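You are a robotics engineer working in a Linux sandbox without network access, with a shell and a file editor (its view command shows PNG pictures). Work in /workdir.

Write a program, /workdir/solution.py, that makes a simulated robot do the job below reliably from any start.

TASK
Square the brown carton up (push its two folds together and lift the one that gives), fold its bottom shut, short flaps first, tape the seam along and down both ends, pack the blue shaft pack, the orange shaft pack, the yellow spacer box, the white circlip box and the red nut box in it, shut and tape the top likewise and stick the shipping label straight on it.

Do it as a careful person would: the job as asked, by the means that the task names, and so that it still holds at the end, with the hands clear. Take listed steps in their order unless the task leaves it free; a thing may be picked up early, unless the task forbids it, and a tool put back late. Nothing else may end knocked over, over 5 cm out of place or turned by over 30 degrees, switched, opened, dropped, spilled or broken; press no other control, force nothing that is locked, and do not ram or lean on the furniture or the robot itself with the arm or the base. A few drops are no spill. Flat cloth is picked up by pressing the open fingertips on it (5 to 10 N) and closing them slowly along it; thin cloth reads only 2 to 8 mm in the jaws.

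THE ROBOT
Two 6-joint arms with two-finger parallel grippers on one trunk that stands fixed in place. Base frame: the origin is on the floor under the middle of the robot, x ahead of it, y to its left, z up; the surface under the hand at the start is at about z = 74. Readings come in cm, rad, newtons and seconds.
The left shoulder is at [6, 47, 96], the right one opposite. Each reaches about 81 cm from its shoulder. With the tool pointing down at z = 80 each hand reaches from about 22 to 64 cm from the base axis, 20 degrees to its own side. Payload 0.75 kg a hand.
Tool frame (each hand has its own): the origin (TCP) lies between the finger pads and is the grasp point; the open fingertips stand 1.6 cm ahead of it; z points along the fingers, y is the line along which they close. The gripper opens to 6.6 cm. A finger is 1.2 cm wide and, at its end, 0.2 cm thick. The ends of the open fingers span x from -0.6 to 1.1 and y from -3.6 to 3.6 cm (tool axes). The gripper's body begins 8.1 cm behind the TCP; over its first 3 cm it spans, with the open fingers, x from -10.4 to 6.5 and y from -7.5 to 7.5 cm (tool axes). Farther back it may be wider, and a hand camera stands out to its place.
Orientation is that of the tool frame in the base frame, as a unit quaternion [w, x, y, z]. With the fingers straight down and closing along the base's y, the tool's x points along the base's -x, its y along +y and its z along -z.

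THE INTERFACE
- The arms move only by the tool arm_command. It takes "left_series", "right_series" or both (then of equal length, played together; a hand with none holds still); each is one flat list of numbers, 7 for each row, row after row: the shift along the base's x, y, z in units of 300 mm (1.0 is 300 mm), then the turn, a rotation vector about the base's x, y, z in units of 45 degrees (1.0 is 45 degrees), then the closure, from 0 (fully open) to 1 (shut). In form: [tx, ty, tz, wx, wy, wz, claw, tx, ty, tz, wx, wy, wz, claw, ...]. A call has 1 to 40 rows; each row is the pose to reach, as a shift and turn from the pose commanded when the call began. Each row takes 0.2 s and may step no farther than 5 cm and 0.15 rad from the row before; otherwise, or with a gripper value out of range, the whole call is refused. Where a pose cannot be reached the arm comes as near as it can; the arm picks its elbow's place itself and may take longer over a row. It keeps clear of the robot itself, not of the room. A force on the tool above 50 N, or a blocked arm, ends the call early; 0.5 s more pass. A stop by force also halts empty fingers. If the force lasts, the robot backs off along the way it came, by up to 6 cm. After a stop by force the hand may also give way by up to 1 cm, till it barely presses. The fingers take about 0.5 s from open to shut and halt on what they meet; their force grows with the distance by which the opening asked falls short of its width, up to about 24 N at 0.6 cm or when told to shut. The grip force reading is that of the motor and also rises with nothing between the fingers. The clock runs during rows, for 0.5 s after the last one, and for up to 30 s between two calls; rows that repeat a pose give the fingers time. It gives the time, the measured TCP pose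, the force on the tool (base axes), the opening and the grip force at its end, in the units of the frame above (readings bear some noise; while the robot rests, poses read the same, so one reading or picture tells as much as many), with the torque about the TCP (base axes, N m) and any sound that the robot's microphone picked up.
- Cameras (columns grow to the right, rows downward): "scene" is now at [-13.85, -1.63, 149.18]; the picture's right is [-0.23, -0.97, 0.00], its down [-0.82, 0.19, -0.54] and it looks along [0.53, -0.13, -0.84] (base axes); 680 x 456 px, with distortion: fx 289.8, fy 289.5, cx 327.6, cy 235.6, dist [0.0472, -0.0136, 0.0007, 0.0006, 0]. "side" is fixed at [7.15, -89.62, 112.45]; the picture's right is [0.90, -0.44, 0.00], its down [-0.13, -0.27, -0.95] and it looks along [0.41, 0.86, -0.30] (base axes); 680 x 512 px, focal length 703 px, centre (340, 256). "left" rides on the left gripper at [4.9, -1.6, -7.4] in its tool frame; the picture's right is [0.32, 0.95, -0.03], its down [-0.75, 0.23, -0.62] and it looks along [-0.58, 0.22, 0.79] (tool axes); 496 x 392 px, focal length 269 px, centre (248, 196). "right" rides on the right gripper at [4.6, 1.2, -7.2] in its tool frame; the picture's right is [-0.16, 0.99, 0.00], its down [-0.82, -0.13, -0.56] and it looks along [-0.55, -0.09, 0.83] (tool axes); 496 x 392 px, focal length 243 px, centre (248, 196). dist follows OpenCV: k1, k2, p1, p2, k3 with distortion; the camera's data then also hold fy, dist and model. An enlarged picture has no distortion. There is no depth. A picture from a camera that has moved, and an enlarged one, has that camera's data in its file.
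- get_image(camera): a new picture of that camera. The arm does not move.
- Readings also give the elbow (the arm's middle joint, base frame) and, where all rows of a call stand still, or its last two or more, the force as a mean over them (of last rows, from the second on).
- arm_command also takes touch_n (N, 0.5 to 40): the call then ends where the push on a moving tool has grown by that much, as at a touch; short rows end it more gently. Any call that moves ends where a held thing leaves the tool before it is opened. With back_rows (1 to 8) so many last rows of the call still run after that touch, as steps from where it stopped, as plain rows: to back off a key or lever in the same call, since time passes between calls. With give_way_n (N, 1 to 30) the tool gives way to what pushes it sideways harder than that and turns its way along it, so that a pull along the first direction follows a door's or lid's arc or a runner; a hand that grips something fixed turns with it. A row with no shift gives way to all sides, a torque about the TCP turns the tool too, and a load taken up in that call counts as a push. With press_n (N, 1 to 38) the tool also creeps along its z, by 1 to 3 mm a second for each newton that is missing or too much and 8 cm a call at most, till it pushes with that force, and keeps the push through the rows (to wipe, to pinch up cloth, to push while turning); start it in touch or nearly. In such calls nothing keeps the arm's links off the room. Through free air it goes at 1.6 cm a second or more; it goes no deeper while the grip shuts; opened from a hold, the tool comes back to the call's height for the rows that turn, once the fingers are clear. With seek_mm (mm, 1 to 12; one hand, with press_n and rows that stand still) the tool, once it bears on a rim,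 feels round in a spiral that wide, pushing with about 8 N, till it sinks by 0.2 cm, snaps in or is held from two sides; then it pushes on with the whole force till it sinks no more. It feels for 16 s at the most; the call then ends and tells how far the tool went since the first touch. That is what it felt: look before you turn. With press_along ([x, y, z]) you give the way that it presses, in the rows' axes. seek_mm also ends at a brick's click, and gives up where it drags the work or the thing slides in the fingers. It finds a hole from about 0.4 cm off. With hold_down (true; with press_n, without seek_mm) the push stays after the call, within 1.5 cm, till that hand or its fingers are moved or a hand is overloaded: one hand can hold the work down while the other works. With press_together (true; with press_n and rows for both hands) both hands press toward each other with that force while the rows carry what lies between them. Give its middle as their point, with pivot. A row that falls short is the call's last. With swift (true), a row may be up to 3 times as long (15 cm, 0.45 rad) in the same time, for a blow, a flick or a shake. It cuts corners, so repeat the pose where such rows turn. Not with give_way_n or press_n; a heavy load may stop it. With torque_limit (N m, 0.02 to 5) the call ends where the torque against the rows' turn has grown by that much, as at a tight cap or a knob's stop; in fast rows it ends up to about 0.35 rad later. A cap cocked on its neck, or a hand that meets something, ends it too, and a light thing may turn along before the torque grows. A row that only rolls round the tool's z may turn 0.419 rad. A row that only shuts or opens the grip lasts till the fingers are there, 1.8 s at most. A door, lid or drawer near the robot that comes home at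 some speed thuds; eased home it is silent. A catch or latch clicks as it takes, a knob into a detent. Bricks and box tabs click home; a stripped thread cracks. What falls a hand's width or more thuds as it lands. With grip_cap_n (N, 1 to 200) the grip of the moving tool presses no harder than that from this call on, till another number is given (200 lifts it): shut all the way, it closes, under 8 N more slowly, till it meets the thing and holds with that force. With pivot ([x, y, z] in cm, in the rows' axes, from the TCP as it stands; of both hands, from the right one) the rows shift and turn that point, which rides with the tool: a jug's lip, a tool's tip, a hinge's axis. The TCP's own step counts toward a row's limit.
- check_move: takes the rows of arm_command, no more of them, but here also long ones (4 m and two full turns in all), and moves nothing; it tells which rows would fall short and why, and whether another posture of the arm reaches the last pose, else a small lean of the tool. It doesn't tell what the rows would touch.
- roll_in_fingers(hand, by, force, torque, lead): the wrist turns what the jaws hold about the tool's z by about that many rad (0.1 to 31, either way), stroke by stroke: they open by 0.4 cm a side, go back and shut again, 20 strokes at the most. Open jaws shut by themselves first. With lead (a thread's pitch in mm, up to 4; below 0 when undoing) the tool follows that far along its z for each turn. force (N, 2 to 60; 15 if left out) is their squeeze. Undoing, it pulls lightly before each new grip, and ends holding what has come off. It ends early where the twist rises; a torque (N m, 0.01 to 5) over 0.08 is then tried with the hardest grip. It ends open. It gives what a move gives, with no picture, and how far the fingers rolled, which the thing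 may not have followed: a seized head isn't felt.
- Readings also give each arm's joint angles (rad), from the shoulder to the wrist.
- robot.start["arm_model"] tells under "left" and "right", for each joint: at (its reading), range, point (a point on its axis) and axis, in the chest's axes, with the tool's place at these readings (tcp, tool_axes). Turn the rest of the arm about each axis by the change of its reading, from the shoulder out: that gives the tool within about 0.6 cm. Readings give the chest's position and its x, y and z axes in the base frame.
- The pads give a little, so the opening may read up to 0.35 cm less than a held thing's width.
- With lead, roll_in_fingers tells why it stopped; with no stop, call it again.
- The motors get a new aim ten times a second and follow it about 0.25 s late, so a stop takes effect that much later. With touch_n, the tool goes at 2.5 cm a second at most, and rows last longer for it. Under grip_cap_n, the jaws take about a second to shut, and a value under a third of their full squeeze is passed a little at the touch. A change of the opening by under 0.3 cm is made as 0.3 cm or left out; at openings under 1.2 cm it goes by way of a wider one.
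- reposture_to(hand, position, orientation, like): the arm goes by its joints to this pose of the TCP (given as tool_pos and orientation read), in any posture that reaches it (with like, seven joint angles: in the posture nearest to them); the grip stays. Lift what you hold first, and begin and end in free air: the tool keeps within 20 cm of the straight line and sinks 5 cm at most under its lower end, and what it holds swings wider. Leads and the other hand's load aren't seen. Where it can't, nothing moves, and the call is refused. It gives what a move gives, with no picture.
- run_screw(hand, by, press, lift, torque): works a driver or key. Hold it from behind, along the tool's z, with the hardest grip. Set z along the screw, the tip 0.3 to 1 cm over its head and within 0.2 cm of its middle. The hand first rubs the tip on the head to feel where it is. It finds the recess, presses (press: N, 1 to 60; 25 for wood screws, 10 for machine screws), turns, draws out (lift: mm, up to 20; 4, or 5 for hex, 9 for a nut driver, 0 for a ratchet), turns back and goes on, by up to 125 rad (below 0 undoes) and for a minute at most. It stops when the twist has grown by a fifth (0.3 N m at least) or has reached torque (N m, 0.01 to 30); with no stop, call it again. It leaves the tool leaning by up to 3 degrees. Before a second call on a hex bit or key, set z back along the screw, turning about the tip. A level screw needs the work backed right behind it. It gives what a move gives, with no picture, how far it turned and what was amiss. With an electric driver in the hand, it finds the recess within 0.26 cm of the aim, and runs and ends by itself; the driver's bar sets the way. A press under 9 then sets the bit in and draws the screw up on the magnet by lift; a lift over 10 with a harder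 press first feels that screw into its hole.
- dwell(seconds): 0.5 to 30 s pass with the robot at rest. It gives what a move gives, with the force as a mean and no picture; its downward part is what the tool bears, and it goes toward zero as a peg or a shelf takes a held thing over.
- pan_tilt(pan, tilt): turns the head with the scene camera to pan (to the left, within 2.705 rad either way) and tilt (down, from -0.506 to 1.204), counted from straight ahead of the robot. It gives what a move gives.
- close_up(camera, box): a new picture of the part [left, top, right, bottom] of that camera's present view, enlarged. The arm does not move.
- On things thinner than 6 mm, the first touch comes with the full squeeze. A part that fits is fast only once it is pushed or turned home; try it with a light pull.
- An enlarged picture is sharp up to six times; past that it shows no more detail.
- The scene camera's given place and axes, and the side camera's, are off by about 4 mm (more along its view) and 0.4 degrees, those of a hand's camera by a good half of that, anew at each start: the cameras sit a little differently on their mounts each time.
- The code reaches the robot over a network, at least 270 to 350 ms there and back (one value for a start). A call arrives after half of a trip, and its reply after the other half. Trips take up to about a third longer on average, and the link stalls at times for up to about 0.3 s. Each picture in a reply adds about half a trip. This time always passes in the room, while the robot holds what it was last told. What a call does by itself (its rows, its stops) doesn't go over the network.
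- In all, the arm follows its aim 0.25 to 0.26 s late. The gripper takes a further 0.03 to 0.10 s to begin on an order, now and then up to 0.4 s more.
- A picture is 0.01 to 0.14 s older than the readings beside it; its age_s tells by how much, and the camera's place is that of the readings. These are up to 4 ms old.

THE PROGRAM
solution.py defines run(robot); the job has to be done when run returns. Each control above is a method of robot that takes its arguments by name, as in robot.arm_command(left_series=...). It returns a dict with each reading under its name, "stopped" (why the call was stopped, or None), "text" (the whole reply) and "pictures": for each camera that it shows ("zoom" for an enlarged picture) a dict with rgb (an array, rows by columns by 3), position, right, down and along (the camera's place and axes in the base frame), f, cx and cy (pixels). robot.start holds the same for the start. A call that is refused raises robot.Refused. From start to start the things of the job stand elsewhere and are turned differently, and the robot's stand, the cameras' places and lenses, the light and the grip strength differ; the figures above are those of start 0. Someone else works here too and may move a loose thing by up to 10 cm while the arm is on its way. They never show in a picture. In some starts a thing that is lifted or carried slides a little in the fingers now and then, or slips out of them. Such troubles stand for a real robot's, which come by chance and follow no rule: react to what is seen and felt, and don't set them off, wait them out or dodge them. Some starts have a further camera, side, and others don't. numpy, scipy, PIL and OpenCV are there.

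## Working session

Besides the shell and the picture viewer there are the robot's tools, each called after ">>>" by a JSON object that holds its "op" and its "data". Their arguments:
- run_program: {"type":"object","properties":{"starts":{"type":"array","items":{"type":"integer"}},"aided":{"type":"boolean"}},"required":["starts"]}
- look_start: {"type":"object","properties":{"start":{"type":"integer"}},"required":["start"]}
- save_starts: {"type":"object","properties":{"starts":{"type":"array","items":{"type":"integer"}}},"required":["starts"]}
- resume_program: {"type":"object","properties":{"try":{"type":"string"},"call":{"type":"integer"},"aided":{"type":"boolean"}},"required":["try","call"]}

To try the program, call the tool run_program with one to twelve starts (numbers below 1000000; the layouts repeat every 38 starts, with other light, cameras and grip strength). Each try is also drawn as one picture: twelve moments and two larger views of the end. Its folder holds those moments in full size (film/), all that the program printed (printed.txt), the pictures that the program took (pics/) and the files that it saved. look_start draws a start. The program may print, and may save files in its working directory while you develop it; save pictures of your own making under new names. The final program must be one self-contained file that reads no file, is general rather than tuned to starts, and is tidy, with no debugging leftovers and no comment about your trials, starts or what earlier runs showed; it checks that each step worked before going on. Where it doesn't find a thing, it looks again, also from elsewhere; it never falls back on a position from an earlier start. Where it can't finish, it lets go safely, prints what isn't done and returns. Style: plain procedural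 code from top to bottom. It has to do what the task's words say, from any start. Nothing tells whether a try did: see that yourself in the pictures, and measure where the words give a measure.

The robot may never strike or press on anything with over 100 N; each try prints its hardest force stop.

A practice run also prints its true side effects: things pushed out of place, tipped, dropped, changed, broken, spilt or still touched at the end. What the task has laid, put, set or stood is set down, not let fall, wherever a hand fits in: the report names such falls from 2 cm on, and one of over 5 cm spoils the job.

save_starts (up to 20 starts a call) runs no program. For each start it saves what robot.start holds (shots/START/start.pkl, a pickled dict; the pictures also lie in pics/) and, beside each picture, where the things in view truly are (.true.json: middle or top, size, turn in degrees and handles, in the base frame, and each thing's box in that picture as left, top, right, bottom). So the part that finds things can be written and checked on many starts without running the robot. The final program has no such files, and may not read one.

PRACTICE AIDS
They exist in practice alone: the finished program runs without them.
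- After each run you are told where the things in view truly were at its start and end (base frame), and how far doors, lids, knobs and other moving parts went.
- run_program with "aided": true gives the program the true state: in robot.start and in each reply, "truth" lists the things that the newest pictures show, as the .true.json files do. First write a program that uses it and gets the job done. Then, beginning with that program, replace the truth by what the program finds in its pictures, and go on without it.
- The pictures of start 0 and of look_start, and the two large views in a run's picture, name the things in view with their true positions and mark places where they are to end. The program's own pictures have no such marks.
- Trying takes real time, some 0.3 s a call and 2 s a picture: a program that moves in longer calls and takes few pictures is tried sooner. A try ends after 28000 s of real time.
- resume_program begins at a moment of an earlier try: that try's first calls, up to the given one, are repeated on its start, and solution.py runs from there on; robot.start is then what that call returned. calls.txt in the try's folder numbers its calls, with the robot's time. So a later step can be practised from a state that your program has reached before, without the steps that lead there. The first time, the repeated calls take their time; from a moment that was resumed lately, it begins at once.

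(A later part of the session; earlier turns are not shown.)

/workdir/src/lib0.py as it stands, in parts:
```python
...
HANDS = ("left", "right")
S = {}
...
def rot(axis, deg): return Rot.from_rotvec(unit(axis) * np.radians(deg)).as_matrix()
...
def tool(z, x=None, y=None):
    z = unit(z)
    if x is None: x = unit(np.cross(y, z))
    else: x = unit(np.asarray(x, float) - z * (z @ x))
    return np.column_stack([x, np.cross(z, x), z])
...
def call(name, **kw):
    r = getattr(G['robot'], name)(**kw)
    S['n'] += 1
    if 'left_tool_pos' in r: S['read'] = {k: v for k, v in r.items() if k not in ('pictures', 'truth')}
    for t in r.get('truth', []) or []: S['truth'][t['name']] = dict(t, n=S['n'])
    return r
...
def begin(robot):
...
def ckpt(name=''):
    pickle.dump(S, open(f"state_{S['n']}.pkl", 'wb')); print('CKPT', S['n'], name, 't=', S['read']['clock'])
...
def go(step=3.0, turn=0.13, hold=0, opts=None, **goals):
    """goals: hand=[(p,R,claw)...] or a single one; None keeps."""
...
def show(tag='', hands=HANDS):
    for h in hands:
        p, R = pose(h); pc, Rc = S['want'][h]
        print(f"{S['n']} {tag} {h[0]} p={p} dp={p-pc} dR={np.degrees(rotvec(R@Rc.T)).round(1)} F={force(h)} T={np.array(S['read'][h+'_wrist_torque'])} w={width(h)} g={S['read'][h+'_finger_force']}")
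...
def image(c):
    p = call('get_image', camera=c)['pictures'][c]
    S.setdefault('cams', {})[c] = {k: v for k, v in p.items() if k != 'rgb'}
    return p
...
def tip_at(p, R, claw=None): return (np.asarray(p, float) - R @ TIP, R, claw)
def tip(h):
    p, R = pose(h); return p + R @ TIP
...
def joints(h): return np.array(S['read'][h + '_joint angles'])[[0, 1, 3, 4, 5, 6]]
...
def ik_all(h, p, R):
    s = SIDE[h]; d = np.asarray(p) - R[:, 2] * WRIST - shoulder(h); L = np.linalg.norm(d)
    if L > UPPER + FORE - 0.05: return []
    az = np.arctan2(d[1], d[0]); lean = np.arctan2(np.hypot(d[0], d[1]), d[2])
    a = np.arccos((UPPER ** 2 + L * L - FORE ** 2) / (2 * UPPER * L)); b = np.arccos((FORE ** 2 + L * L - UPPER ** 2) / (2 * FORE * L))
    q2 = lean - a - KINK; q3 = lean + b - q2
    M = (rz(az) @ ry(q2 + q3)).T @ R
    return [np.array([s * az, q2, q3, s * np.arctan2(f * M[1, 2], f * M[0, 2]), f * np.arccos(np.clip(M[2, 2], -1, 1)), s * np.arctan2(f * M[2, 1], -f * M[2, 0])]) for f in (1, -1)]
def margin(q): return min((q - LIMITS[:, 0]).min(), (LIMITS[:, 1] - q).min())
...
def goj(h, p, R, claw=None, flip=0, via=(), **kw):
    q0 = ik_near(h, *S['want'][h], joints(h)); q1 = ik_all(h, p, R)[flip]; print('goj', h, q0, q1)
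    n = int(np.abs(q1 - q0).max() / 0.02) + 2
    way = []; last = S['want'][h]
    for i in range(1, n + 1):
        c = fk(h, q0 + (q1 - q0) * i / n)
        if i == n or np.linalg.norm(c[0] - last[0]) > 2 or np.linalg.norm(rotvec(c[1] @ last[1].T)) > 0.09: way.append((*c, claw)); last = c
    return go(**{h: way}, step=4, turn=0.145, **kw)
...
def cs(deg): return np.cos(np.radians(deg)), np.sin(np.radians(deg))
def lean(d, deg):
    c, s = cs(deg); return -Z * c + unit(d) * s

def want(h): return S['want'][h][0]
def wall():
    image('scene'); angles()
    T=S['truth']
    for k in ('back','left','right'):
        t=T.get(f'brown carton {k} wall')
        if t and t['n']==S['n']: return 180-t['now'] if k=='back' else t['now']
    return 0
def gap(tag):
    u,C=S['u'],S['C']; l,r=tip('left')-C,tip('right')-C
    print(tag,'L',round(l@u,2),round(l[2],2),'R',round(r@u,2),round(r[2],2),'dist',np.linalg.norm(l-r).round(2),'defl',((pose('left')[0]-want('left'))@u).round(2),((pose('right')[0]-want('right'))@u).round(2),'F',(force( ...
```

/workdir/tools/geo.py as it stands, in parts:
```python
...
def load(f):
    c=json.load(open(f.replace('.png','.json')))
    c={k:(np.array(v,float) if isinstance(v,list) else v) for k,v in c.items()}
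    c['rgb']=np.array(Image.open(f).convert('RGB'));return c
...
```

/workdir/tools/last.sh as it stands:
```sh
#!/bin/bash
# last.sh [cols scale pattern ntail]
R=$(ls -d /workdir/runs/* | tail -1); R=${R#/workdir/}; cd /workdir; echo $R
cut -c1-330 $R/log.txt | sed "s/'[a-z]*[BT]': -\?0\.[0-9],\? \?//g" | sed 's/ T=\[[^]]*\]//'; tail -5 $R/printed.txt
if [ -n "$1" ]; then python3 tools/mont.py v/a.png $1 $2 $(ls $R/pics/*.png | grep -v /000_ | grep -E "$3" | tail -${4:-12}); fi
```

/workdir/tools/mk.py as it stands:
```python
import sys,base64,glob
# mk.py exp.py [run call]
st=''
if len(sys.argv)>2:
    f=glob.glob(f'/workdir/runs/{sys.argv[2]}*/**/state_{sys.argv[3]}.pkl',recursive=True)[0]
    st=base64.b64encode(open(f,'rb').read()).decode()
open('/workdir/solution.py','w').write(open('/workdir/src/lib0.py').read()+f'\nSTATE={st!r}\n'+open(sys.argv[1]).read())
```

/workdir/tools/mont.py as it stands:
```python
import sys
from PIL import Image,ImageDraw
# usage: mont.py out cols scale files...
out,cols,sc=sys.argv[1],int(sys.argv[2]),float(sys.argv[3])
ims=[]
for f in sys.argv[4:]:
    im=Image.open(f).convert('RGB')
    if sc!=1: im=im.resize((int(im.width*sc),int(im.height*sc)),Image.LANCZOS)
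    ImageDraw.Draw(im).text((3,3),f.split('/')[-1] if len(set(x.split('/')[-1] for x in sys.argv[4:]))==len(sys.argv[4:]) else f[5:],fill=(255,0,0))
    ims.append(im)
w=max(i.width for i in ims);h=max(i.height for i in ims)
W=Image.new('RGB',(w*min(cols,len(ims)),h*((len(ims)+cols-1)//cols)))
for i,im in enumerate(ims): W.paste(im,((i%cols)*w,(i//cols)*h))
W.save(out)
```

>>> {"op": "resume_program", "data": {"try": "016_start20", "call": 21, "aided": true}}

```text
start 20: the program crashed; ended at 80 s after 12 calls; force stops 1, the hardest at 64 N; side effects: ct carton right is still touched; ct carton back is still touched; ct carton left is still touched; picture: runs/017_start20/film.png
truly, at the start (base frame, cm): brown carton middle [44.3, -0.7, 74.1], turned -92.0 degrees; blue shaft pack middle [64.3, -24.6, 75.1], turned -84.0 degrees; brown carton inside top [39.8, -0.5, 82.2], turned -92.0 degrees; orange shaft pack middle [63.7, 7.4, 75.1], turned -90.0 degrees; yellow spacer box middle [42.9, 37.6, 75.4], turned 138.0 degrees; white circlip box middle [30.3, 18.5, 75.4], turned 103.0 degrees; red nut box middle [43.8, 28.4, 75.4], turned 12.0 degrees; shipping label middle [54.1, 31.2, 81.2], turned -89.0 degrees; brown carton left bottom flap middle [35.8, 5.2, 74.7], turned to 0.0 degrees (shut 90.0, open 0.0); label feeder middle [56.7, 31.2, 77.4], turned -89.0 degrees; brown carton left wall middle [44.5, 4.8, 74.7], turned to 2.0 degrees (shut 90.0, open 0.0); brown carton front bottom flap middle [35.2, -0.3, 74.1], turned to 0.0 degrees (shut 90.0, open 0.0); brown carton back bottom flap middle [34.6, -16.3, 75.0], turned to 0.0 degrees (shut 90.0, open 0.0); brown carton left top flap middle [53.2, 4.5, 74.7], turned to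 0.0 degrees (shut 90.0, open 0.0); brown carton back wall middle [43.7, -16.6, 75.0], turned to 178.0 degrees (shut 90.0, open 0.0); brown carton front top flap middle [53.4, -1.0, 74.1], turned to 0.0 degrees (shut 90.0, open 0.0)
truly, at the end (base frame, cm): brown carton middle [44.8, -1.1, 74.3], turned -93.0 degrees; blue shaft pack middle [64.3, -24.6, 75.1], turned -84.0 degrees; brown carton inside top [40.3, -0.8, 82.5], turned -93.0 degrees; orange shaft pack middle [63.7, 7.4, 75.1], turned -90.0 degrees; yellow spacer box middle [42.9, 37.6, 75.4], turned 138.0 degrees; white circlip box middle [30.3, 18.5, 75.4], turned 103.0 degrees; red nut box middle [43.8, 28.4, 75.4], turned 12.0 degrees; shipping label middle [54.1, 31.2, 81.2], turned -89.0 degrees; brown carton left wall middle [45.2, 8.8, 81.5], turned to 61.2 degrees (shut 90.0, open 0.0); brown carton right wall middle [44.0, -18.5, 81.7], turned to 61.2 degrees (shut 90.0, open 0.0); brown carton left bottom flap middle [36.5, 9.2, 81.4], turned to 0.0 degrees (shut 90.0, open 0.0); brown carton left top flap middle [53.9, 8.4, 81.6], turned to 0.0 degrees (shut 90.0, open 0.0); brown carton right bottom flap middle [35.2, -18.1, 81.5], turned to -0.0 degrees (shut 90.0, open 0.0); brown carton right top flap middle [52.7, -18.9, 81.7], turned to -0.0 degrees (shut 90.0, open 0.0); brown carton back wall middle [44.3, -8.6, 88.8], turned to 118.8 degrees (shut 90.0, open 0.0); brown carton back bottom flap middle [35.2, -8.2, 88.7], turned to 0.0 degrees (shut 90.0, open 0.0)
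truly, parts that move: brown carton left bottom flap turns from 90 (shut) to 0 (open) degrees: 0 at the start, 0 to 0 on the way, 0 at the end; brown carton left wall turns from 90 (shut) to 0 (open) degrees: 2 at the start, 2 to 76.2 on the way, 61.2 at the end; brown carton front bottom flap turns from 90 (shut) to 0 (open) degrees: 0 at the start, 0 to 0.1 on the way, 0.1 at the end; brown carton back bottom flap turns from 90 (shut) to 0 (open) degrees: 0 at the start, 0 to 0 on the way, 0 at the end; brown carton left top flap turns from 90 (shut) to 0 (open) degrees: 0 at the start, 0 to 0 on the way, 0 at the end; brown carton back wall turns from 90 (shut) to 0 (open) degrees: 178 at the start, 103.8 to 178 on the way, 118.8 at the end; brown carton front top flap turns from 90 (shut) to 0 (open) degrees: 0 at the start, 0 to 0 on the way, 0 at the end; brown carton right top flap turns from 90 (shut) to 0 (open) degrees: -0 at the start, -0 to -0 on the way, -0 at the end
Traceback (most recent call last):
  File "solution.py", line 220, in run
    go(right=arc(70,sh=7),left=tip_at(l0+7.3*u,RL(33)),step=1); gap('shift'); wall()
    ~~^^^^^^^^^^^^^^^^^^^^^^^^^^^^^^^^^^^^^^^^^^^^^^^^^^^^^^^^
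  File "solution.py", line 110, in go
    return play(paths, **(opts or {}))
  File "solution.py", line 90, in play
    if r['stopped'] and 'its limit' in r['stopped']: raise RuntimeError(r['stopped'])
                                                     ^^^^^^^^^^^^^^^^^^^^^^^^^^^^^^^^
RuntimeError: stopped in row 4 (left hand): the force on the tool passed its limit at 64 N (the readings are from after the stop); the commanded pose is now the measured one
```

```bash
cd /workdir && tools/last.sh
```

```text
runs/017_start20
60
24  carton [44.5, -0.8, 74.1] -93.0 0  {'backwall': 120.6, 'leftwall': 59.4, 'rightwall': 59.4}
45
26  carton [44.5, -0.7, 74.1] -93.0 0  {'backwall': 136.8, 'leftwall': 43.2, 'rightwall': 43.2}
30
28  carton [44.5, -0.7, 74.1] -93.0 0  {'backwall': 151.9, 'leftwall': 28.1, 'rightwall': 28.1}
15
30  carton [44.5, -0.6, 74.1] -93.0 0  {'backwall': 166.5, 'leftwall': 13.5, 'rightwall': 13.5}
32  carton [44.4, -0.8, 74.1] -93.0 0  {'backwall': 111.0, 'leftwall': 69.0, 'rightwall': 69.0}
  ! 33 ['stopped in row 4 (left hand): the force on the tool passed its limit at 64 N (the readings are from after the stop); the commanded pose is now the measured one']
    return play(paths, **(opts or {}))
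  File "solution.py", line 90, in play
    if r['stopped'] and 'its limit' in r['stopped']: raise RuntimeError(r['stopped'])
                                                     ^^^^^^^^^^^^^^^^^^^^^^^^^^^^^^^^
RuntimeError: stopped in row 4 (left hand): the force on the tool passed its limit at 64 N (the readings are from after the stop); the commanded pose is now the measured one
```

```bash
cd /workdir && cat > exp/e15.py <<'EOF'
def run(robot):
    begin(robot)
    C,u,w=S['C'],S['u'],S['w']
    def RR(t): return tool(lean(-u,t),x=-u)
    def RL(t): return tool(lean(u,t),x=u)
    H=C+13.6*u+0.4*Z
    def arc(ph,t=22,dz=0.8):
        c,s=cs(ph); R=RR(t)
        return tip_at(H+u*(16*c-0.4)+Z*(16*s-dz)-0.6*R[:,0],R)
    l0=tip('left')
    go(left=[tip_at(l0+0.8*Z+0.2*u,RL(22)),tip_at(l0+0.8*Z+0.2*u,RL(32))],step=1); gap('lean')
    go(right=[arc(p) for p in range(80,91,5)],step=1); gap('90'); wall()
    ckpt()
    go(left=[(want('left')+1*Z-2*u,),(want('left')+25*Z-12*u,),(want('left')+30*Z-25*u,)])
    if wall()<60: return
    ckpt()
    at=90
    for top in (105,120,135):
        go(right=[arc(p) for p in range(at+5,top+1,5)],step=1); gap(str(top)); ckpt()
        if wall()<60: return
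        at=top
    image('side')
    for top in (120,105):
        go(right=[arc(p,dz=0.2) for p in range(at-5,top-1,-5)],step=1); gap(str(top)); wall(); at=top
    go(right=(want('right')+3*Z,)); wall()
    call('dwell',seconds=10); wall()
    image('side'); ckpt()
EOF
python3 tools/mk.py exp/e15.py 016 21
```

```text
(no output)
```

>>> {"op": "resume_program", "data": {"try": "016_start20", "call": 21, "aided": true}}

```text
start 20: the program ran to its end; ended at 67 s after 21 calls; force stops 0; side effects: none; picture: runs/018_start20/film.png
truly, at the start (base frame, cm): brown carton middle [44.3, -0.7, 74.1], turned -92.0 degrees; blue shaft pack middle [64.3, -24.6, 75.1], turned -84.0 degrees; brown carton inside top [39.8, -0.5, 82.2], turned -92.0 degrees; orange shaft pack middle [63.7, 7.4, 75.1], turned -90.0 degrees; yellow spacer box middle [42.9, 37.6, 75.4], turned 138.0 degrees; white circlip box middle [30.3, 18.5, 75.4], turned 103.0 degrees; red nut box middle [43.8, 28.4, 75.4], turned 12.0 degrees; shipping label middle [54.1, 31.2, 81.2], turned -89.0 degrees; brown carton left bottom flap middle [35.8, 5.2, 74.7], turned to 0.0 degrees (shut 90.0, open 0.0); label feeder middle [56.7, 31.2, 77.4], turned -89.0 degrees; brown carton left wall middle [44.5, 4.8, 74.7], turned to 2.0 degrees (shut 90.0, open 0.0); brown carton front bottom flap middle [35.2, -0.3, 74.1], turned to 0.0 degrees (shut 90.0, open 0.0); brown carton back bottom flap middle [34.6, -16.3, 75.0], turned to 0.0 degrees (shut 90.0, open 0.0); brown carton left top flap middle [53.2, 4.5, 74.7], turned to 0.0 degrees (shut 90.0, open 0.0); brown carton back wall middle [43.7, -16.6, 75.0], turned to 178.0 degrees (shut 90.0, open 0.0); brown carton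 front top flap middle [53.4, -1.0, 74.1], turned to 0.0 degrees (shut 90.0, open 0.0)
truly, at the end (base frame, cm): brown carton middle [43.7, -1.3, 74.1], turned -93.0 degrees; blue shaft pack middle [64.3, -24.6, 75.1], turned -84.0 degrees; orange shaft pack middle [63.7, 7.4, 75.1], turned -90.0 degrees; yellow spacer box middle [42.9, 37.6, 75.4], turned 138.0 degrees; white circlip box middle [29.9, 20.1, 75.4], turned 108.0 degrees; red nut box middle [43.8, 28.4, 75.4], turned 12.0 degrees; shipping label middle [54.1, 31.2, 81.2], turned -89.0 degrees; brown carton back wall middle [43.6, -2.4, 90.4], turned to 94.3 degrees (shut 90.0, open 0.0); brown carton right wall middle [43.0, -15.5, 82.2], turned to 85.7 degrees (shut 90.0, open 0.0); brown carton back top flap middle [52.7, -2.9, 90.4], turned to 0.0 degrees (shut 90.0, open 0.0); brown carton back bottom flap middle [34.5, -2.0, 90.4], turned to 0.0 degrees (shut 90.0, open 0.0); brown carton right top flap middle [51.7, -15.9, 82.2], turned to -0.0 degrees (shut 90.0, open 0.0); brown carton right bottom flap middle [34.3, -15.1, 82.2], turned to -0.0 degrees (shut 90.0, open 0.0); brown carton front top flap middle [52.8, -1.7, 74.1], turned to 0.0 degrees (shut 90.0, open 0.0); brown carton front bottom flap middle [34.5, -0.8, 74.1], turned to 0.1 degrees (shut 90.0, open 0.0); brown carton left wall middle [44.3, 11.8, 82.2], turned to 85.7 degrees (shut 90.0, open 0.0)
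truly, parts that move: brown carton left bottom flap turns from 90 (shut) to 0 (open) degrees: 0 at the start, 0 to 0 on the way, 0 at the end; brown carton left wall turns from 90 (shut) to 0 (open) degrees: 2 at the start, 2 to 135 on the way, 85.7 at the end; brown carton front bottom flap turns from 90 (shut) to 0 (open) degrees: 0 at the start, 0 to 0.1 on the way, 0.1 at the end; brown carton back bottom flap turns from 90 (shut) to 0 (open) degrees: 0 at the start, 0 to 0 on the way, 0 at the end; brown carton left top flap turns from 90 (shut) to 0 (open) degrees: 0 at the start, 0 to 0 on the way, 0 at the end; brown carton back wall turns from 90 (shut) to 0 (open) degrees: 178 at the start, 45 to 178 on the way, 94.3 at the end; brown carton front top flap turns from 90 (shut) to 0 (open) degrees: 0 at the start, 0 to 0 on the way, 0 at the end; brown carton right wall turns from 90 (shut) to 0 (open) degrees: 76.1 at the start, 76.1 to 135 on the way, 85.7 at the end
```

```bash
cd /workdir && tools/last.sh
```

```text
runs/018_start20
lean L -14.57 1.03 R 18.14 15.69 dist 35.85 defl -0.42 0.24 F 0.4 -1.0 7.6 5.9
90 L -14.8 0.95 R 14.16 16.25 dist 32.76 defl -0.66 0.41 F -2.5 -3.1 12.2 9.0
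24  carton [44.3, -0.7, 74.3] -93.0 1  {'backwall': 89.0, 'leftwall': 91.0, 'rightwall': 91.0}
CKPT 24  t= 33.4
26  carton [44.2, -0.6, 74.1] -93.0 0  {'backwall': 89.0, 'leftwall': 91.0, 'rightwall': 91.0}
CKPT 26  t= 37.9
105 L -39.34 31.46 R 9.46 15.67 dist 51.29 defl -0.2 -0.14 F 1.9 -5.2 5.8 5.9
CKPT 27  t= 40.7
28  carton [44.2, -0.7, 74.1] -93.0 0  {'backwall': 72.9, 'leftwall': 107.1, 'rightwall': 107.1}
120 L -39.34 31.46 R 5.69 13.32 dist 48.55 defl -0.2 -0.06 F 2.5 -5.0 8.2 2.8
CKPT 29  t= 43.5
30  carton [43.7, -1.7, 74.1] -93.0 0  {'backwall': 53.3, 'leftwall': 126.7, 'rightwall': 126.7}
135 L -39.34 31.46 R 2.36 11.79 dist 46.1 defl -0.2 -0.07 F 2.4 -5.6 12.5 9.9
CKPT 31  t= 46.3
32  carton [44.2, -0.2, 74.1] -92.0 0  {'backwall': 45.0, 'rightwall': 135.0}
120 L -39.34 31.46 R 5.82 13.65 dist 48.55 defl -0.2 0.06 F 2.2 -5.2 -10.2 -0.5
35  carton [43.7, -1.2, 74.1] -93.0 0  {'backwall': 56.0, 'leftwall': 124.0, 'rightwall': 124.0}
105 L -39.34 31.47 R 9.57 15.39 dist 51.49 defl -0.2 -0.04 F 1.6 -5.4 -8.7 -0.7
37  carton [43.7, -1.3, 74.1] -93.0 0  {'backwall': 70.5, 'leftwall': 109.5, 'rightwall': 109.5}
39  carton [43.7, -1.3, 74.1] -93.0 0  {'backwall': 90.5, 'leftwall': 89.5, 'rightwall': 89.5}
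41  carton [43.7, -1.3, 74.1] -93.0 0  {'backwall': 94.3, 'leftwall': 85.7, 'rightwall': 85.7}
CKPT 42  t= 65.6
```

```bash
cd /workdir && cat > tools/lay.py <<'EOF'
import glob,json,numpy as np,cv2
def truth(s):
    T={}
    for f in glob.glob(f'/workdir/shots/{s}/pics/*.true.json'):
        for t in json.load(open(f))['things']: T[t['name']]=t
    return T
def rect(c,a,b,yaw):
    u=np.array([np.cos(np.radians(yaw)),np.sin(np.radians(yaw))]); w=np.array([-u[1],u[0]])
    return np.array([np.array(c[:2])+i*a/2*u+j*b/2*w for i,j in((1,1),(1,-1),(-1,-1),(-1,1))])
if __name__=='__main__':
    ims=[];k=2
    for s in range(38):
        T=truth(s); im=np.full((75*k,130*k,3),255,np.uint8)
        P=lambda p:np.int32(np.c_[(55-p[:,1])*k,(85-p[:,0])*k])
        cv2.line(im,(0,67*k),(130*k,67*k),(0,0,0)); cv2.line(im,(55*k,0),(55*k,75*k),(220,220,220))
        for y in (47,-47): cv2.circle(im,((55-y)*k,79*k),58*k,(200,200,200))
        for n,t in T.items():
            col={'blue shaft pack':(255,0,0),'orange shaft pack':(0,140,255),'yellow spacer box':(0,220,220),'white circlip box':(150,150,150),'red nut box':(0,0,255),'label feeder':(0,0,0),'shipping label':(255,0,255),'red tape gun':(80,80,200)}.get(n)
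            if col: cv2.fillPoly(im,[P(rect(t['centre'],*t['size'][:2],t['yaw']))],col)
        c=T['brown carton']; u=np.array([np.cos(np.radians(c['yaw'])),np.sin(np.radians(c['yaw']))])
        cv2.polylines(im,[P(rect(np.array(c['centre'][:2])+8*u,43,26,c['yaw']))],True,(30,90,140),1)
        cv2.putText(im,f"{s} {c['centre'][0]:.0f},{c['centre'][1]:.0f} {c['yaw']:.0f}",(2,12),0,0.42,(0,0,0)); cv2.rectangle(im,(0,0),(130*k-1,75*k-1),(0,0,0))
        ims.append(im)
    ims+=[ims[0]*0+255]*4
    cv2.imwrite('/workdir/v/lay.png',np.vstack([np.hstack(ims[i*6:i*6+6]) for i in range(7)]))
EOF
python3 tools/lay.py
```

```text
Traceback (most recent call last):
  File "/workdir/tools/lay.py", line 20, in <module>
    c=T['brown carton']; u=np.array([np.cos(np.radians(c['yaw'])),np.sin(np.radians(c['yaw']))])
      ~^^^^^^^^^^^^^^^^
KeyError: 'brown carton'
```

View /workdir/v/lay.png

```text
The path /workdir/v/lay.png does not exist. Please provide a valid path.
```

```bash
cd /workdir && python3 - <<'EOF'
s=open('tools/lay.py').read()
s=s.replace("""    return T
def rect""","""    if 'brown carton' not in T:
        for n,sg,d in (('front bottom',1,5.1),('front top',-1,5.1),('back bottom',1,5.1),('back top',-1,5.1)):
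            t=T.get(f'brown carton {n} flap')
            if t:
                a=np.array(t['axis']); a=a*np.sign(-a[1]); w=np.array([-a[1],a[0],0]); c=np.array(t['pivot'])+sg*d*w-(16*a if 'back' in n else 0)
                T['brown carton']=dict(centre=list(c),yaw=np.degrees(np.arctan2(a[1],a[0]))); break
    return T
def rect""")
open('tools/lay.py','w').write(s)
EOF
python3 tools/lay.py
```

```text
(no output)
```

View /workdir/v/lay.png

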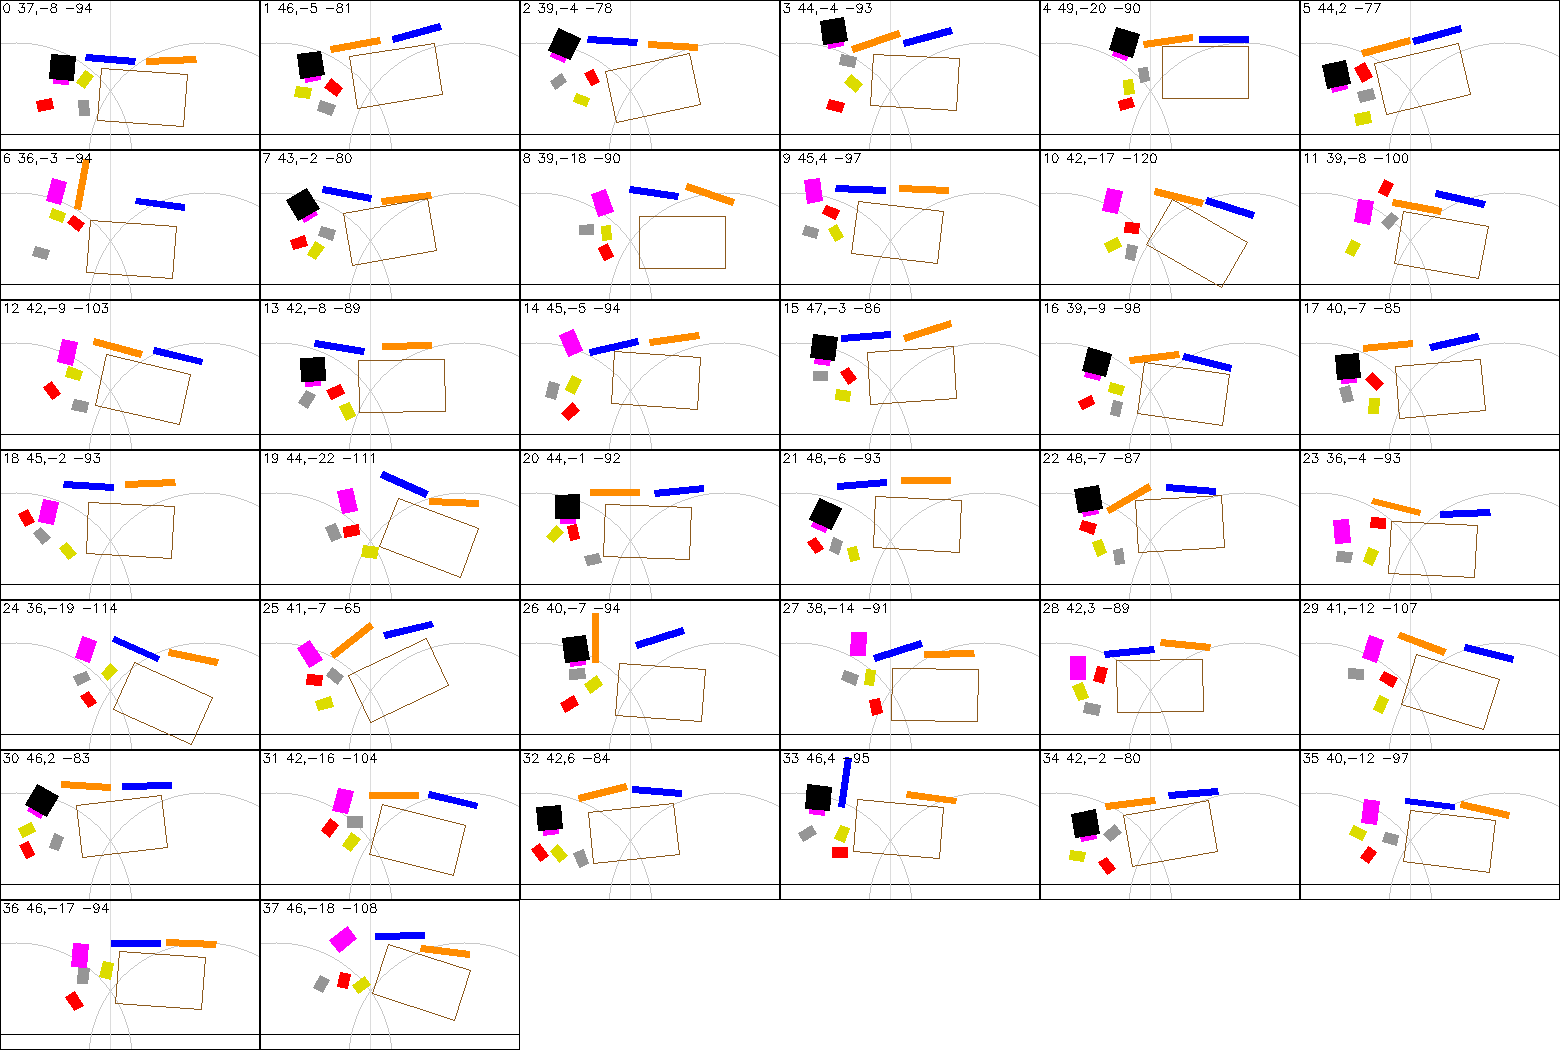

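```bash
cd /workdir && cat >> src/lib0.py <<'EOF'

def best(h,p,R):
    q0=joints(h); s=ik_all(h,p,R)
    return max(range(2),key=lambda i: min(margin(s[i]),0.3)*10-abs(s[i][3])-abs(s[i][5])*0.5)
def move(h,g,flip=None):
    goj(h,*g,flip=best(h,g[0],g[1]) if flip is None else flip)
EOF
cat > exp/e16.py <<'EOF'
def run(robot):
    begin(robot)
    C=S['C']; z0=C[2]
    c=S['truth']['brown carton']; u=rot(Z,c['yaw'])@X; w=np.cross(Z,u)
    M=np.array(c['centre'])+8.2*Z+0.6*u
    sg={'left':1,'right':-1}
    def hold(h,M,a,e,d):
        Q=rot(u,a); i=sg[h]*u; R=Q@tool(lean(i,90-e),x=-Z)
        return tip_at(M+Q@(1.0*Z)-i*(13.9+d+0.6*abs(np.sin(np.radians(e)))),R,0.1)
    def both(l,**kw): go(**{h:[hold(h,*x) for x in l] for h in HANDS},**kw)
    go(right=(want('right')+10*Z+10*u,))
    for h in HANDS: move(h,hold(h,M+16*Z,0,25,5))
    wall()
    both([(M,0,25,4),(M,0,25,1)]); show()
    both([(M,0,25,-1.2)],step=0.6); show('squeeze'); wall()
    ckpt()
    M1=M+11*Z-6*w+6*u
    both([(M+4*Z,0,25,-1.2),(M1,0,25,-1.2)],step=1.5); show('lift'); wall()
    both([(M1,-a,25-a/90*25,-1.2) for a in range(10,91,10)],turn=0.09); show('turn'); wall(); image('side')
    M2=M1.copy(); M2[2]=z0+13.2
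    both([(M2,-90,0,-1.2)],step=1); show('down'); wall()
    both([(M2,-90,0,3)],step=0.7); wall(); image('side')
    ckpt()
EOF
python3 tools/mk.py exp/e16.py 018 42; sed -i "s/^st\['truth'\]=.*/st['truth']=[] if m.STATE else [t for f in glob.glob(f'\/workdir\/shots\/{s}\/pics\/*.true.json') for t in json.load(open(f))['things']]/" tools/dry.py; python3 tools/dry.py 20 && grep goj /tmp/dry/log.txt
```

```text
dry ok
goj left [-0.07  0.16  1.44  0.56  1.6   1.46] [ 0.26  0.3   1.76  1.26  1.2  -1.96]
goj right [0.46 0.19 1.45 0.35 1.33 2.01] [ 0.18  0.17  1.97  1.3   1.16 -2.02]
```

>>> {"op": "resume_program", "data": {"try": "018_start20", "call": 42, "aided": true}}

```text
start 20: the program ran to its end; ended at 110 s after 19 calls; force stops 0; side effects: ct carton left bottom is still touched; picture: runs/019_start20/film.png
truly, at the start (base frame, cm): brown carton middle [44.3, -0.7, 74.1], turned -92.0 degrees; blue shaft pack middle [64.3, -24.6, 75.1], turned -84.0 degrees; brown carton inside top [39.8, -0.5, 82.2], turned -92.0 degrees; orange shaft pack middle [63.7, 7.4, 75.1], turned -90.0 degrees; yellow spacer box middle [42.9, 37.6, 75.4], turned 138.0 degrees; white circlip box middle [30.3, 18.5, 75.4], turned 103.0 degrees; red nut box middle [43.8, 28.4, 75.4], turned 12.0 degrees; shipping label middle [54.1, 31.2, 81.2], turned -89.0 degrees; brown carton left bottom flap middle [35.8, 5.2, 74.7], turned to 0.0 degrees (shut 90.0, open 0.0); label feeder middle [56.7, 31.2, 77.4], turned -89.0 degrees; brown carton left wall middle [44.5, 4.8, 74.7], turned to 2.0 degrees (shut 90.0, open 0.0); brown carton front bottom flap middle [35.2, -0.3, 74.1], turned to 0.0 degrees (shut 90.0, open 0.0); brown carton back bottom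 flap middle [34.6, -16.3, 75.0], turned to 0.0 degrees (shut 90.0, open 0.0); brown carton left top flap middle [53.2, 4.5, 74.7], turned to 0.0 degrees (shut 90.0, open 0.0); brown carton back wall middle [43.7, -16.6, 75.0], turned to 178.0 degrees (shut 90.0, open 0.0); brown carton front top flap middle [53.4, -1.0, 74.1], turned to 0.0 degrees (shut 90.0, open 0.0)
truly, at the end (base frame, cm): brown carton middle [43.4, 5.1, 74.1], turned -94.0 degrees; blue shaft pack middle [64.3, -24.6, 75.1], turned -84.0 degrees; brown carton inside top [39.0, 5.4, 82.2], turned -94.0 degrees; orange shaft pack middle [63.7, 7.4, 75.1], turned -90.0 degrees; yellow spacer box middle [42.9, 37.6, 75.4], turned 138.0 degrees; white circlip box middle [29.4, 22.2, 75.4], turned 116.0 degrees; red nut box middle [43.8, 28.4, 75.4], turned 12.0 degrees; shipping label middle [54.1, 31.2, 81.2], turned -89.0 degrees; brown carton left bottom flap middle [35.3, 13.0, 79.3], turned to 1.1 degrees (shut 90.0, open 0.0); brown carton left wall middle [44.0, 12.4, 79.4], turned to 38.4 degrees (shut 90.0, open 0.0); brown carton front bottom flap middle [34.3, 5.7, 74.1], turned to 0.1 degrees (shut 90.0, open 0.0); brown carton right wall middle [42.0, -14.8, 79.1], turned to 38.4 degrees (shut 90.0, open 0.0); brown carton right bottom flap middle [33.3, -14.1, 79.1], turned to -0.0 degrees (shut 90.0, open 0.0); brown carton left top flap middle [52.7, 11.8, 79.4], turned to 0.0 degrees (shut 90.0, open 0.0); brown carton back bottom flap middle [33.4, -6.7, 84.4], turned to 0.2 degrees (shut 90.0, open 0.0); brown carton back wall middle [42.5, -7.4, 84.4], turned to 141.6 degrees (shut 90.0, open 0.0)
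truly, parts that move: brown carton left bottom flap turns from 90 (shut) to 0 (open) degrees: 0 at the start, 0 to 1.2 on the way, 1.1 at the end; brown carton left wall turns from 90 (shut) to 0 (open) degrees: 2 at the start, 2 to 135 on the way, 38.4 at the end; brown carton front bottom flap turns from 90 (shut) to 0 (open) degrees: 0 at the start, 0 to 0.1 on the way, 0.1 at the end; brown carton back bottom flap turns from 90 (shut) to 0 (open) degrees: 0 at the start, 0 to 0.2 on the way, 0.2 at the end; brown carton left top flap turns from 90 (shut) to 0 (open) degrees: 0 at the start, 0 to 0 on the way, 0 at the end; brown carton back wall turns from 90 (shut) to 0 (open) degrees: 178 at the start, 45 to 178 on the way, 141.6 at the end; brown carton front top flap turns from 90 (shut) to 0 (open) degrees: 0 at the start, 0 to 0 on the way, 0 at the end; brown carton right wall turns from 90 (shut) to 0 (open) degrees: 76.1 at the start, 31.3 to 135 on the way, 38.4 at the end
```

```bash
cd /workdir && tools/last.sh 3 0.7 'side|scene' 6
```

```text
runs/019_start20
goj left [-0.07  0.16  1.44  0.56  1.6   1.46] [ 0.26  0.3   1.76  1.26  1.2  -1.96]
goj right [0.46 0.19 1.45 0.35 1.33 2.01] [ 0.18  0.17  1.97  1.3   1.16 -2.02]
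48  carton [43.7, -1.3, 74.1] -93.0 0  {'backwall': 94.3, 'leftB': 1.2, 'leftwall': 85.7, 'rightwall': 85.7}
49  l p=[44.57 14.69 84.1 ] dp=[ 0.04  0.11 -0.1 ] dR=[ 0.2 -0.2  0.1] F=[-8.   3.4  4. ] w=5.9 g=0.1
49  r p=[ 42.83 -18.49  84.12] dp=[ 0.02 -0.12 -0.08] dR=[-0.2  0.  -0.2] F=[-7.6 -4.   3.8] w=5.93 g=0.1
50 squeeze l p=[44.59 12.51 84.06] dp=[ 0.17  0.13 -0.14] dR=[0.2 0.  0.3] F=[-7.5  5.7  5.8] w=5.9 g=0.1
50 squeeze r p=[ 43.05 -16.43  83.91] dp=[ 0.13 -0.25 -0.29] dR=[-0.4  0.2 -0.4] F=[-7.8 -5.8  3.3] w=5.93 g=0.0
51  carton [43.8, 0.2, 77.1] -93.0 13  {'backwall': 127.7, 'leftB': 1.2, 'leftwall': 52.3, 'rightwall': 52.3}
CKPT 51  t= 91.1
52 lift l p=[38.06  6.78 94.99] dp=[-0.05  0.08 -0.21] dR=[ 0.3 -0.  -0.1] F=[ 8.1 -6.  -3.3] w=5.9 g=0.2
52 lift r p=[ 36.63 -21.87  95.17] dp=[ 0.02 -0.01 -0.03] dR=[-0.4  0.1  0.1] F=[ 7.8  3.1 -4.7] w=5.93 g=0.2
53  carton [43.3, 1.7, 74.1] -93.0 0  {'backwall': 113.5, 'leftB': 1.1, 'leftwall': 66.5, 'rightwall': 66.5}
54 turn l p=[39.28  6.7  93.09] dp=[-0.08  0.06 -0.21] dR=[0.4 0.2 0. ] F=[ 8.1 -3.5 -6.9] w=5.9 g=0.1
54 turn r p=[ 37.92 -21.89  93.05] dp=[ 0.06  0.03 -0.25] dR=[-0.4  0.3  0. ] F=[ 6.2  0.  -2.9] w=5.93 g=0.0
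55  carton [43.2, 1.8, 74.1] -93.0 0  {'backwall': 123.8, 'leftB': 1.1, 'leftwall': 56.2, 'rightwall': 56.2}
57 down l p=[39.2   6.54 87.04] dp=[-0.16 -0.1  -0.06] dR=[ 0.   0.1 -0.2] F=[-6.9  2.7  5.9] w=5.89 g=0.1
57 down r p=[ 37.99 -21.83  87.07] dp=[ 0.13  0.09 -0.03] dR=[-0.1 -0.1 -0.2] F=[-5.3 -1.4  5.9] w=5.93 g=0.0
58  carton [43.4, 4.5, 74.1] -94.0 0  {'backwall': 148.7, 'leftB': 1.1, 'leftwall': 31.3, 'rightwall': 31.3}
60  carton [43.4, 5.1, 74.1] -94.0 0  {'backwall': 141.6, 'leftB': 1.1, 'leftwall': 38.4, 'rightwall': 38.4}
CKPT 61  t= 108.3
```

View /workdir/v/a.png

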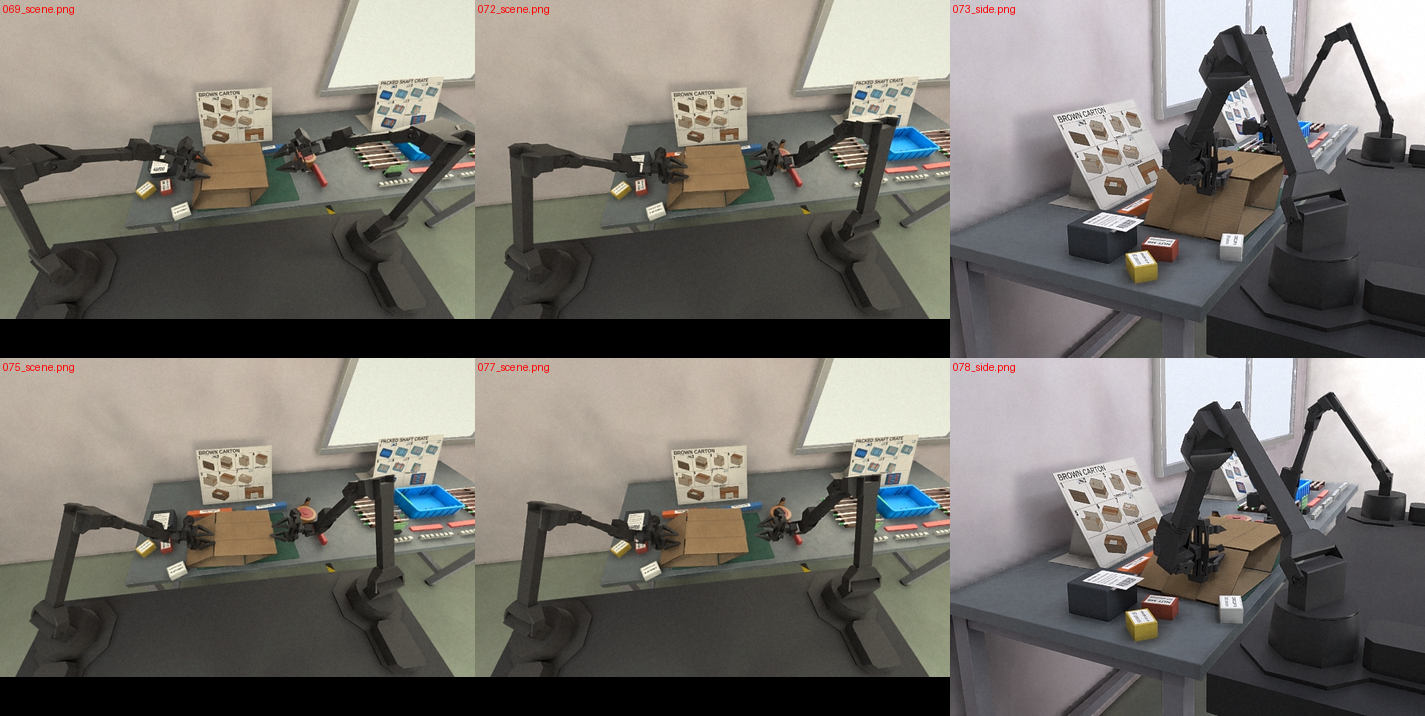

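```bash
cd /workdir && cat > exp/e17.py <<'EOF'
def run(robot):
    begin(robot)
    C=S['C']; z0=C[2]
    c=S['truth']['brown carton']; u=rot(Z,c['yaw'])@X; w=np.cross(Z,u)
    M=np.array(c['centre'])+8.2*Z+0.8*u
    sg={'left':1,'right':-1}
    def hold(h,M,a,e,d):
        Q=rot(u,a); i=sg[h]*u; co,si=cs(e); R=Q@tool(i*co+w*si,x=-w)
        return tip_at(M+Q@(3.5*Z)-i*(13.9+d+0.6*abs(si)),R,0.15)
    def both(l,**kw): go(**{h:[hold(h,*x) for x in l] for h in HANDS},**kw)
    go(right=(want('right')+10*Z+10*u,))
    for h in HANDS: move(h,hold(h,M+18*Z,0,22,6))
    both([(M,0,22,4),(M,0,22,1)]); show()
    both([(M,0,22,-1.0)],step=0.6); show('squeeze'); wall()
    ckpt()
    M1=M+11*Z-6*w+6*u
    both([(M+4*Z,0,22,-1.0),(M1,0,22,-1.0)],step=1.5); show('lift'); wall()
    both([(M1,-a,22,-1.0) for a in range(10,91,10)],turn=0.09); show('turn'); wall(); image('side')
    M2=M1.copy(); M2[2]=z0+13.2
    both([(M2,-90,22,-1.0)],step=1); show('down'); wall()
    both([(M2,-90,22,3)],step=0.7); wall(); image('side')
    ckpt()
EOF
python3 tools/mk.py exp/e17.py 018 42; python3 tools/dry.py 20 && grep goj /tmp/dry/log.txt
```

```text
Traceback (most recent call last):
  File "/workdir/tools/dry.py", line 21, in <module>
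    m.run(Rb()); print('dry ok')
    ~~~~~^^^^^^
  File "/workdir/solution.py", line 228, in run
    both([(M1,-a,22,-1.0) for a in range(10,91,10)],turn=0.09); show('turn'); wall(); image('side')
    ~~~~^^^^^^^^^^^^^^^^^^^^^^^^^^^^^^^^^^^^^^^^^^^^^^^^^^^^^^
  File "/workdir/solution.py", line 220, in both
    def both(l,**kw): go(**{h:[hold(h,*x) for x in l] for h in HANDS},**kw)
                      ~~^^^^^^^^^^^^^^^^^^^^^^^^^^^^^^^^^^^^^^^^^^^^^^^^^^^
  File "/workdir/solution.py", line 110, in go
    return play(paths, **(opts or {}))
  File "/workdir/solution.py", line 63, in play
    if q1 is None or margin(q1) < 0.02: raise RuntimeError(f'unreachable {h} row {k}/{n} {p} {q1} from {q}')
                                        ^^^^^^^^^^^^^^^^^^^^^^^^^^^^^^^^^^^^^^^^^^^^^^^^^^^^^^^^^^^^^^^^^^^^
RuntimeError: unreachable left row 8/18 [40.33  6.79 96.02] [ 0.62  0.34  2.01 -1.11 -0.79  3.04] from [ 0.63  0.33  2.04 -1.04 -0.8   2.9 ]
```

>>> {"op": "resume_program", "data": {"try": "018_start20", "call": 42, "aided": true}}

```text
start 20: the program crashed; ended at 89 s after 8 calls; force stops 0; side effects: ct carton right is still touched; ct carton left is still touched; picture: runs/020_start20/film.png
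truly, at the start (base frame, cm): brown carton middle [44.3, -0.7, 74.1], turned -92.0 degrees; blue shaft pack middle [64.3, -24.6, 75.1], turned -84.0 degrees; brown carton inside top [39.8, -0.5, 82.2], turned -92.0 degrees; orange shaft pack middle [63.7, 7.4, 75.1], turned -90.0 degrees; yellow spacer box middle [42.9, 37.6, 75.4], turned 138.0 degrees; white circlip box middle [30.3, 18.5, 75.4], turned 103.0 degrees; red nut box middle [43.8, 28.4, 75.4], turned 12.0 degrees; shipping label middle [54.1, 31.2, 81.2], turned -89.0 degrees; brown carton left bottom flap middle [35.8, 5.2, 74.7], turned to 0.0 degrees (shut 90.0, open 0.0); label feeder middle [56.7, 31.2, 77.4], turned -89.0 degrees; brown carton left wall middle [44.5, 4.8, 74.7], turned to 2.0 degrees (shut 90.0, open 0.0); brown carton front bottom flap middle [35.2, -0.3, 74.1], turned to 0.0 degrees (shut 90.0, open 0.0); brown carton back bottom flap middle [34.6, -16.3, 75.0], turned to 0.0 degrees (shut 90.0, open 0.0); brown carton left top flap middle [53.2, 4.5, 74.7], turned to 0.0 degrees (shut 90.0, open 0.0); brown carton back wall middle [43.7, -16.6, 75.0], turned to 178.0 degrees (shut 90.0, open 0.0); brown carton front top flap middle [53.4, -1.0, 74.1], turned to 0.0 degrees (shut 90.0, open 0.0)
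truly, at the end (base frame, cm): brown carton middle [39.3, -8.1, 84.8], turned -94.0 degrees; blue shaft pack middle [64.3, -24.6, 75.1], turned -84.0 degrees; brown carton inside top [34.9, -7.5, 93.0], turned -94.0 degrees; orange shaft pack middle [63.7, 7.4, 75.1], turned -90.0 degrees; yellow spacer box middle [42.9, 37.6, 75.4], turned 138.0 degrees; white circlip box middle [29.9, 20.1, 75.4], turned 108.0 degrees; red nut box middle [43.8, 28.4, 75.4], turned 12.0 degrees; shipping label middle [54.1, 31.2, 81.2], turned -89.0 degrees; brown carton left wall middle [40.3, 5.4, 92.6], turned to 87.2 degrees (shut 90.0, open 0.0); brown carton right wall middle [38.3, -21.9, 93.4], turned to 87.2 degrees (shut 90.0, open 0.0); brown carton left bottom flap middle [31.6, 6.0, 92.6], turned to 1.2 degrees (shut 90.0, open 0.0); brown carton right bottom flap middle [29.6, -21.2, 93.5], turned to -0.0 degrees (shut 90.0, open 0.0); brown carton right top flap middle [47.0, -22.5, 93.4], turned to -0.0 degrees (shut 90.0, open 0.0); brown carton left top flap middle [49.1, 4.7, 92.6], turned to 0.0 degrees (shut 90.0, open 0.0); brown carton back wall middle [39.3, -8.4, 101.2], turned to 92.8 degrees (shut 90.0, open 0.0); brown carton back bottom flap middle [30.2, -7.7, 101.2], turned to 0.0 degrees (shut 90.0, open 0.0)
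truly, parts that move: brown carton left bottom flap turns from 90 (shut) to 0 (open) degrees: 0 at the start, 0 to 1.2 on the way, 1.2 at the end; brown carton left wall turns from 90 (shut) to 0 (open) degrees: 2 at the start, 2 to 89.3 on the way, 87.2 at the end; brown carton front bottom flap turns from 90 (shut) to 0 (open) degrees: 0 at the start, 0 to 0.1 on the way, 0.1 at the end; brown carton back bottom flap turns from 90 (shut) to 0 (open) degrees: 0 at the start, 0 to 0 on the way, 0 at the end; brown carton left top flap turns from 90 (shut) to 0 (open) degrees: 0 at the start, 0 to 0 on the way, 0 at the end; brown carton back wall turns from 90 (shut) to 0 (open) degrees: 178 at the start, 90.7 to 178 on the way, 92.8 at the end; brown carton front top flap turns from 90 (shut) to 0 (open) degrees: 0 at the start, 0 to 0 on the way, 0 at the end; brown carton right wall turns from 90 (shut) to 0 (open) degrees: 85.7 at the start, 84.4 to 89.3 on the way, 87.2 at the end
Traceback (most recent call last):
  File "solution.py", line 228, in run
    both([(M1,-a,22,-1.0) for a in range(10,91,10)],turn=0.09); show('turn'); wall(); image('side')
    ~~~~^^^^^^^^^^^^^^^^^^^^^^^^^^^^^^^^^^^^^^^^^^^^^^^^^^^^^^
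  File "solution.py", line 220, in both
    def both(l,**kw): go(**{h:[hold(h,*x) for x in l] for h in HANDS},**kw)
                      ~~^^^^^^^^^^^^^^^^^^^^^^^^^^^^^^^^^^^^^^^^^^^^^^^^^^^
  File "solution.py", line 110, in go
    return play(paths, **(opts or {}))
  File "solution.py", line 63, in play
    if q1 is None or margin(q1) < 0.02: raise RuntimeError(f'unreachable {h} row {k}/{n} {p} {q1} from {q}')
                                        ^^^^^^^^^^^^^^^^^^^^^^^^^^^^^^^^^^^^^^^^^^^^^^^^^^^^^^^^^^^^^^^^^^^^
RuntimeError: unreachable left row 8/18 [40.33  6.79 96.02] [ 0.62  0.34  2.01 -1.11 -0.79  3.04] from [ 0.63  0.33  2.04 -1.04 -0.8   2.9 ]
```

```bash
cd /workdir && tools/last.sh 3 0.7 'side|scene' 6
```

```text
runs/020_start20
goj left [-0.07  0.16  1.44  0.56  1.6   1.46] [ 0.26  0.18  2.15 -1.14 -1.15  2.29]
goj right [0.46 0.19 1.45 0.35 1.33 2.01] [ 0.18  0.06  2.33 -1.09 -1.16  2.23]
46  l p=[44.3  14.8  85.72] dp=[ 0.13  0.2  -0.08] dR=[-0.4  0.3  0.4] F=[-6.4  5.9  5.3] w=5.59 g=0.1
46  r p=[ 42.67 -18.91  85.79] dp=[ 0.25 -0.15 -0.01] dR=[ 0.2  0.1 -0.2] F=[-6.2 -4.7  6.6] w=5.66 g=0.9
47 squeeze l p=[45.78 14.51 85.75] dp=[ 1.72  1.91 -0.05] dR=[-0.3  1.   3.3] F=[-7.6 23.6  6.1] w=5.62 g=0.4
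47 squeeze r p=[ 44.31 -18.79  85.85] dp=[ 1.79 -2.03  0.05] dR=[ 0.7  0.7 -4.2] F=[ -6.8 -24.7   7.5] w=5.66 g=0.7
48  carton [45.4, -2.8, 74.1] -92.0 0  {'backwall': 90.7, 'leftB': 1.2, 'leftwall': 89.3, 'rightwall': 89.3}
CKPT 48  t= 84.9
49 lift l p=[40.13  9.1  96.3 ] dp=[ 2.38  2.18 -0.5 ] dR=[-0.3  2.1  4.2] F=[ 8.2 20.8 -8.7] w=5.56 g=0.0
49 lift r p=[ 37.77 -24.08  97.04] dp=[ 1.55 -1.64  0.24] dR=[ 1.1  1.  -4.3] F=[  5.3 -20.4  -7.2] w=5.66 g=0.2
50  carton [39.3, -8.1, 84.8] -94.0 2  {'backwall': 92.8, 'leftB': 1.2, 'leftwall': 87.2, 'rightwall': 87.2}
    return play(paths, **(opts or {}))
  File "solution.py", line 63, in play
    if q1 is None or margin(q1) < 0.02: raise RuntimeError(f'unreachable {h} row {k}/{n} {p} {q1} from {q}')
                                        ^^^^^^^^^^^^^^^^^^^^^^^^^^^^^^^^^^^^^^^^^^^^^^^^^^^^^^^^^^^^^^^^^^^^
RuntimeError: unreachable left row 8/18 [40.33  6.79 96.02] [ 0.62  0.34  2.01 -1.11 -0.79  3.04] from [ 0.63  0.33  2.04 -1.04 -0.8   2.9 ]
```

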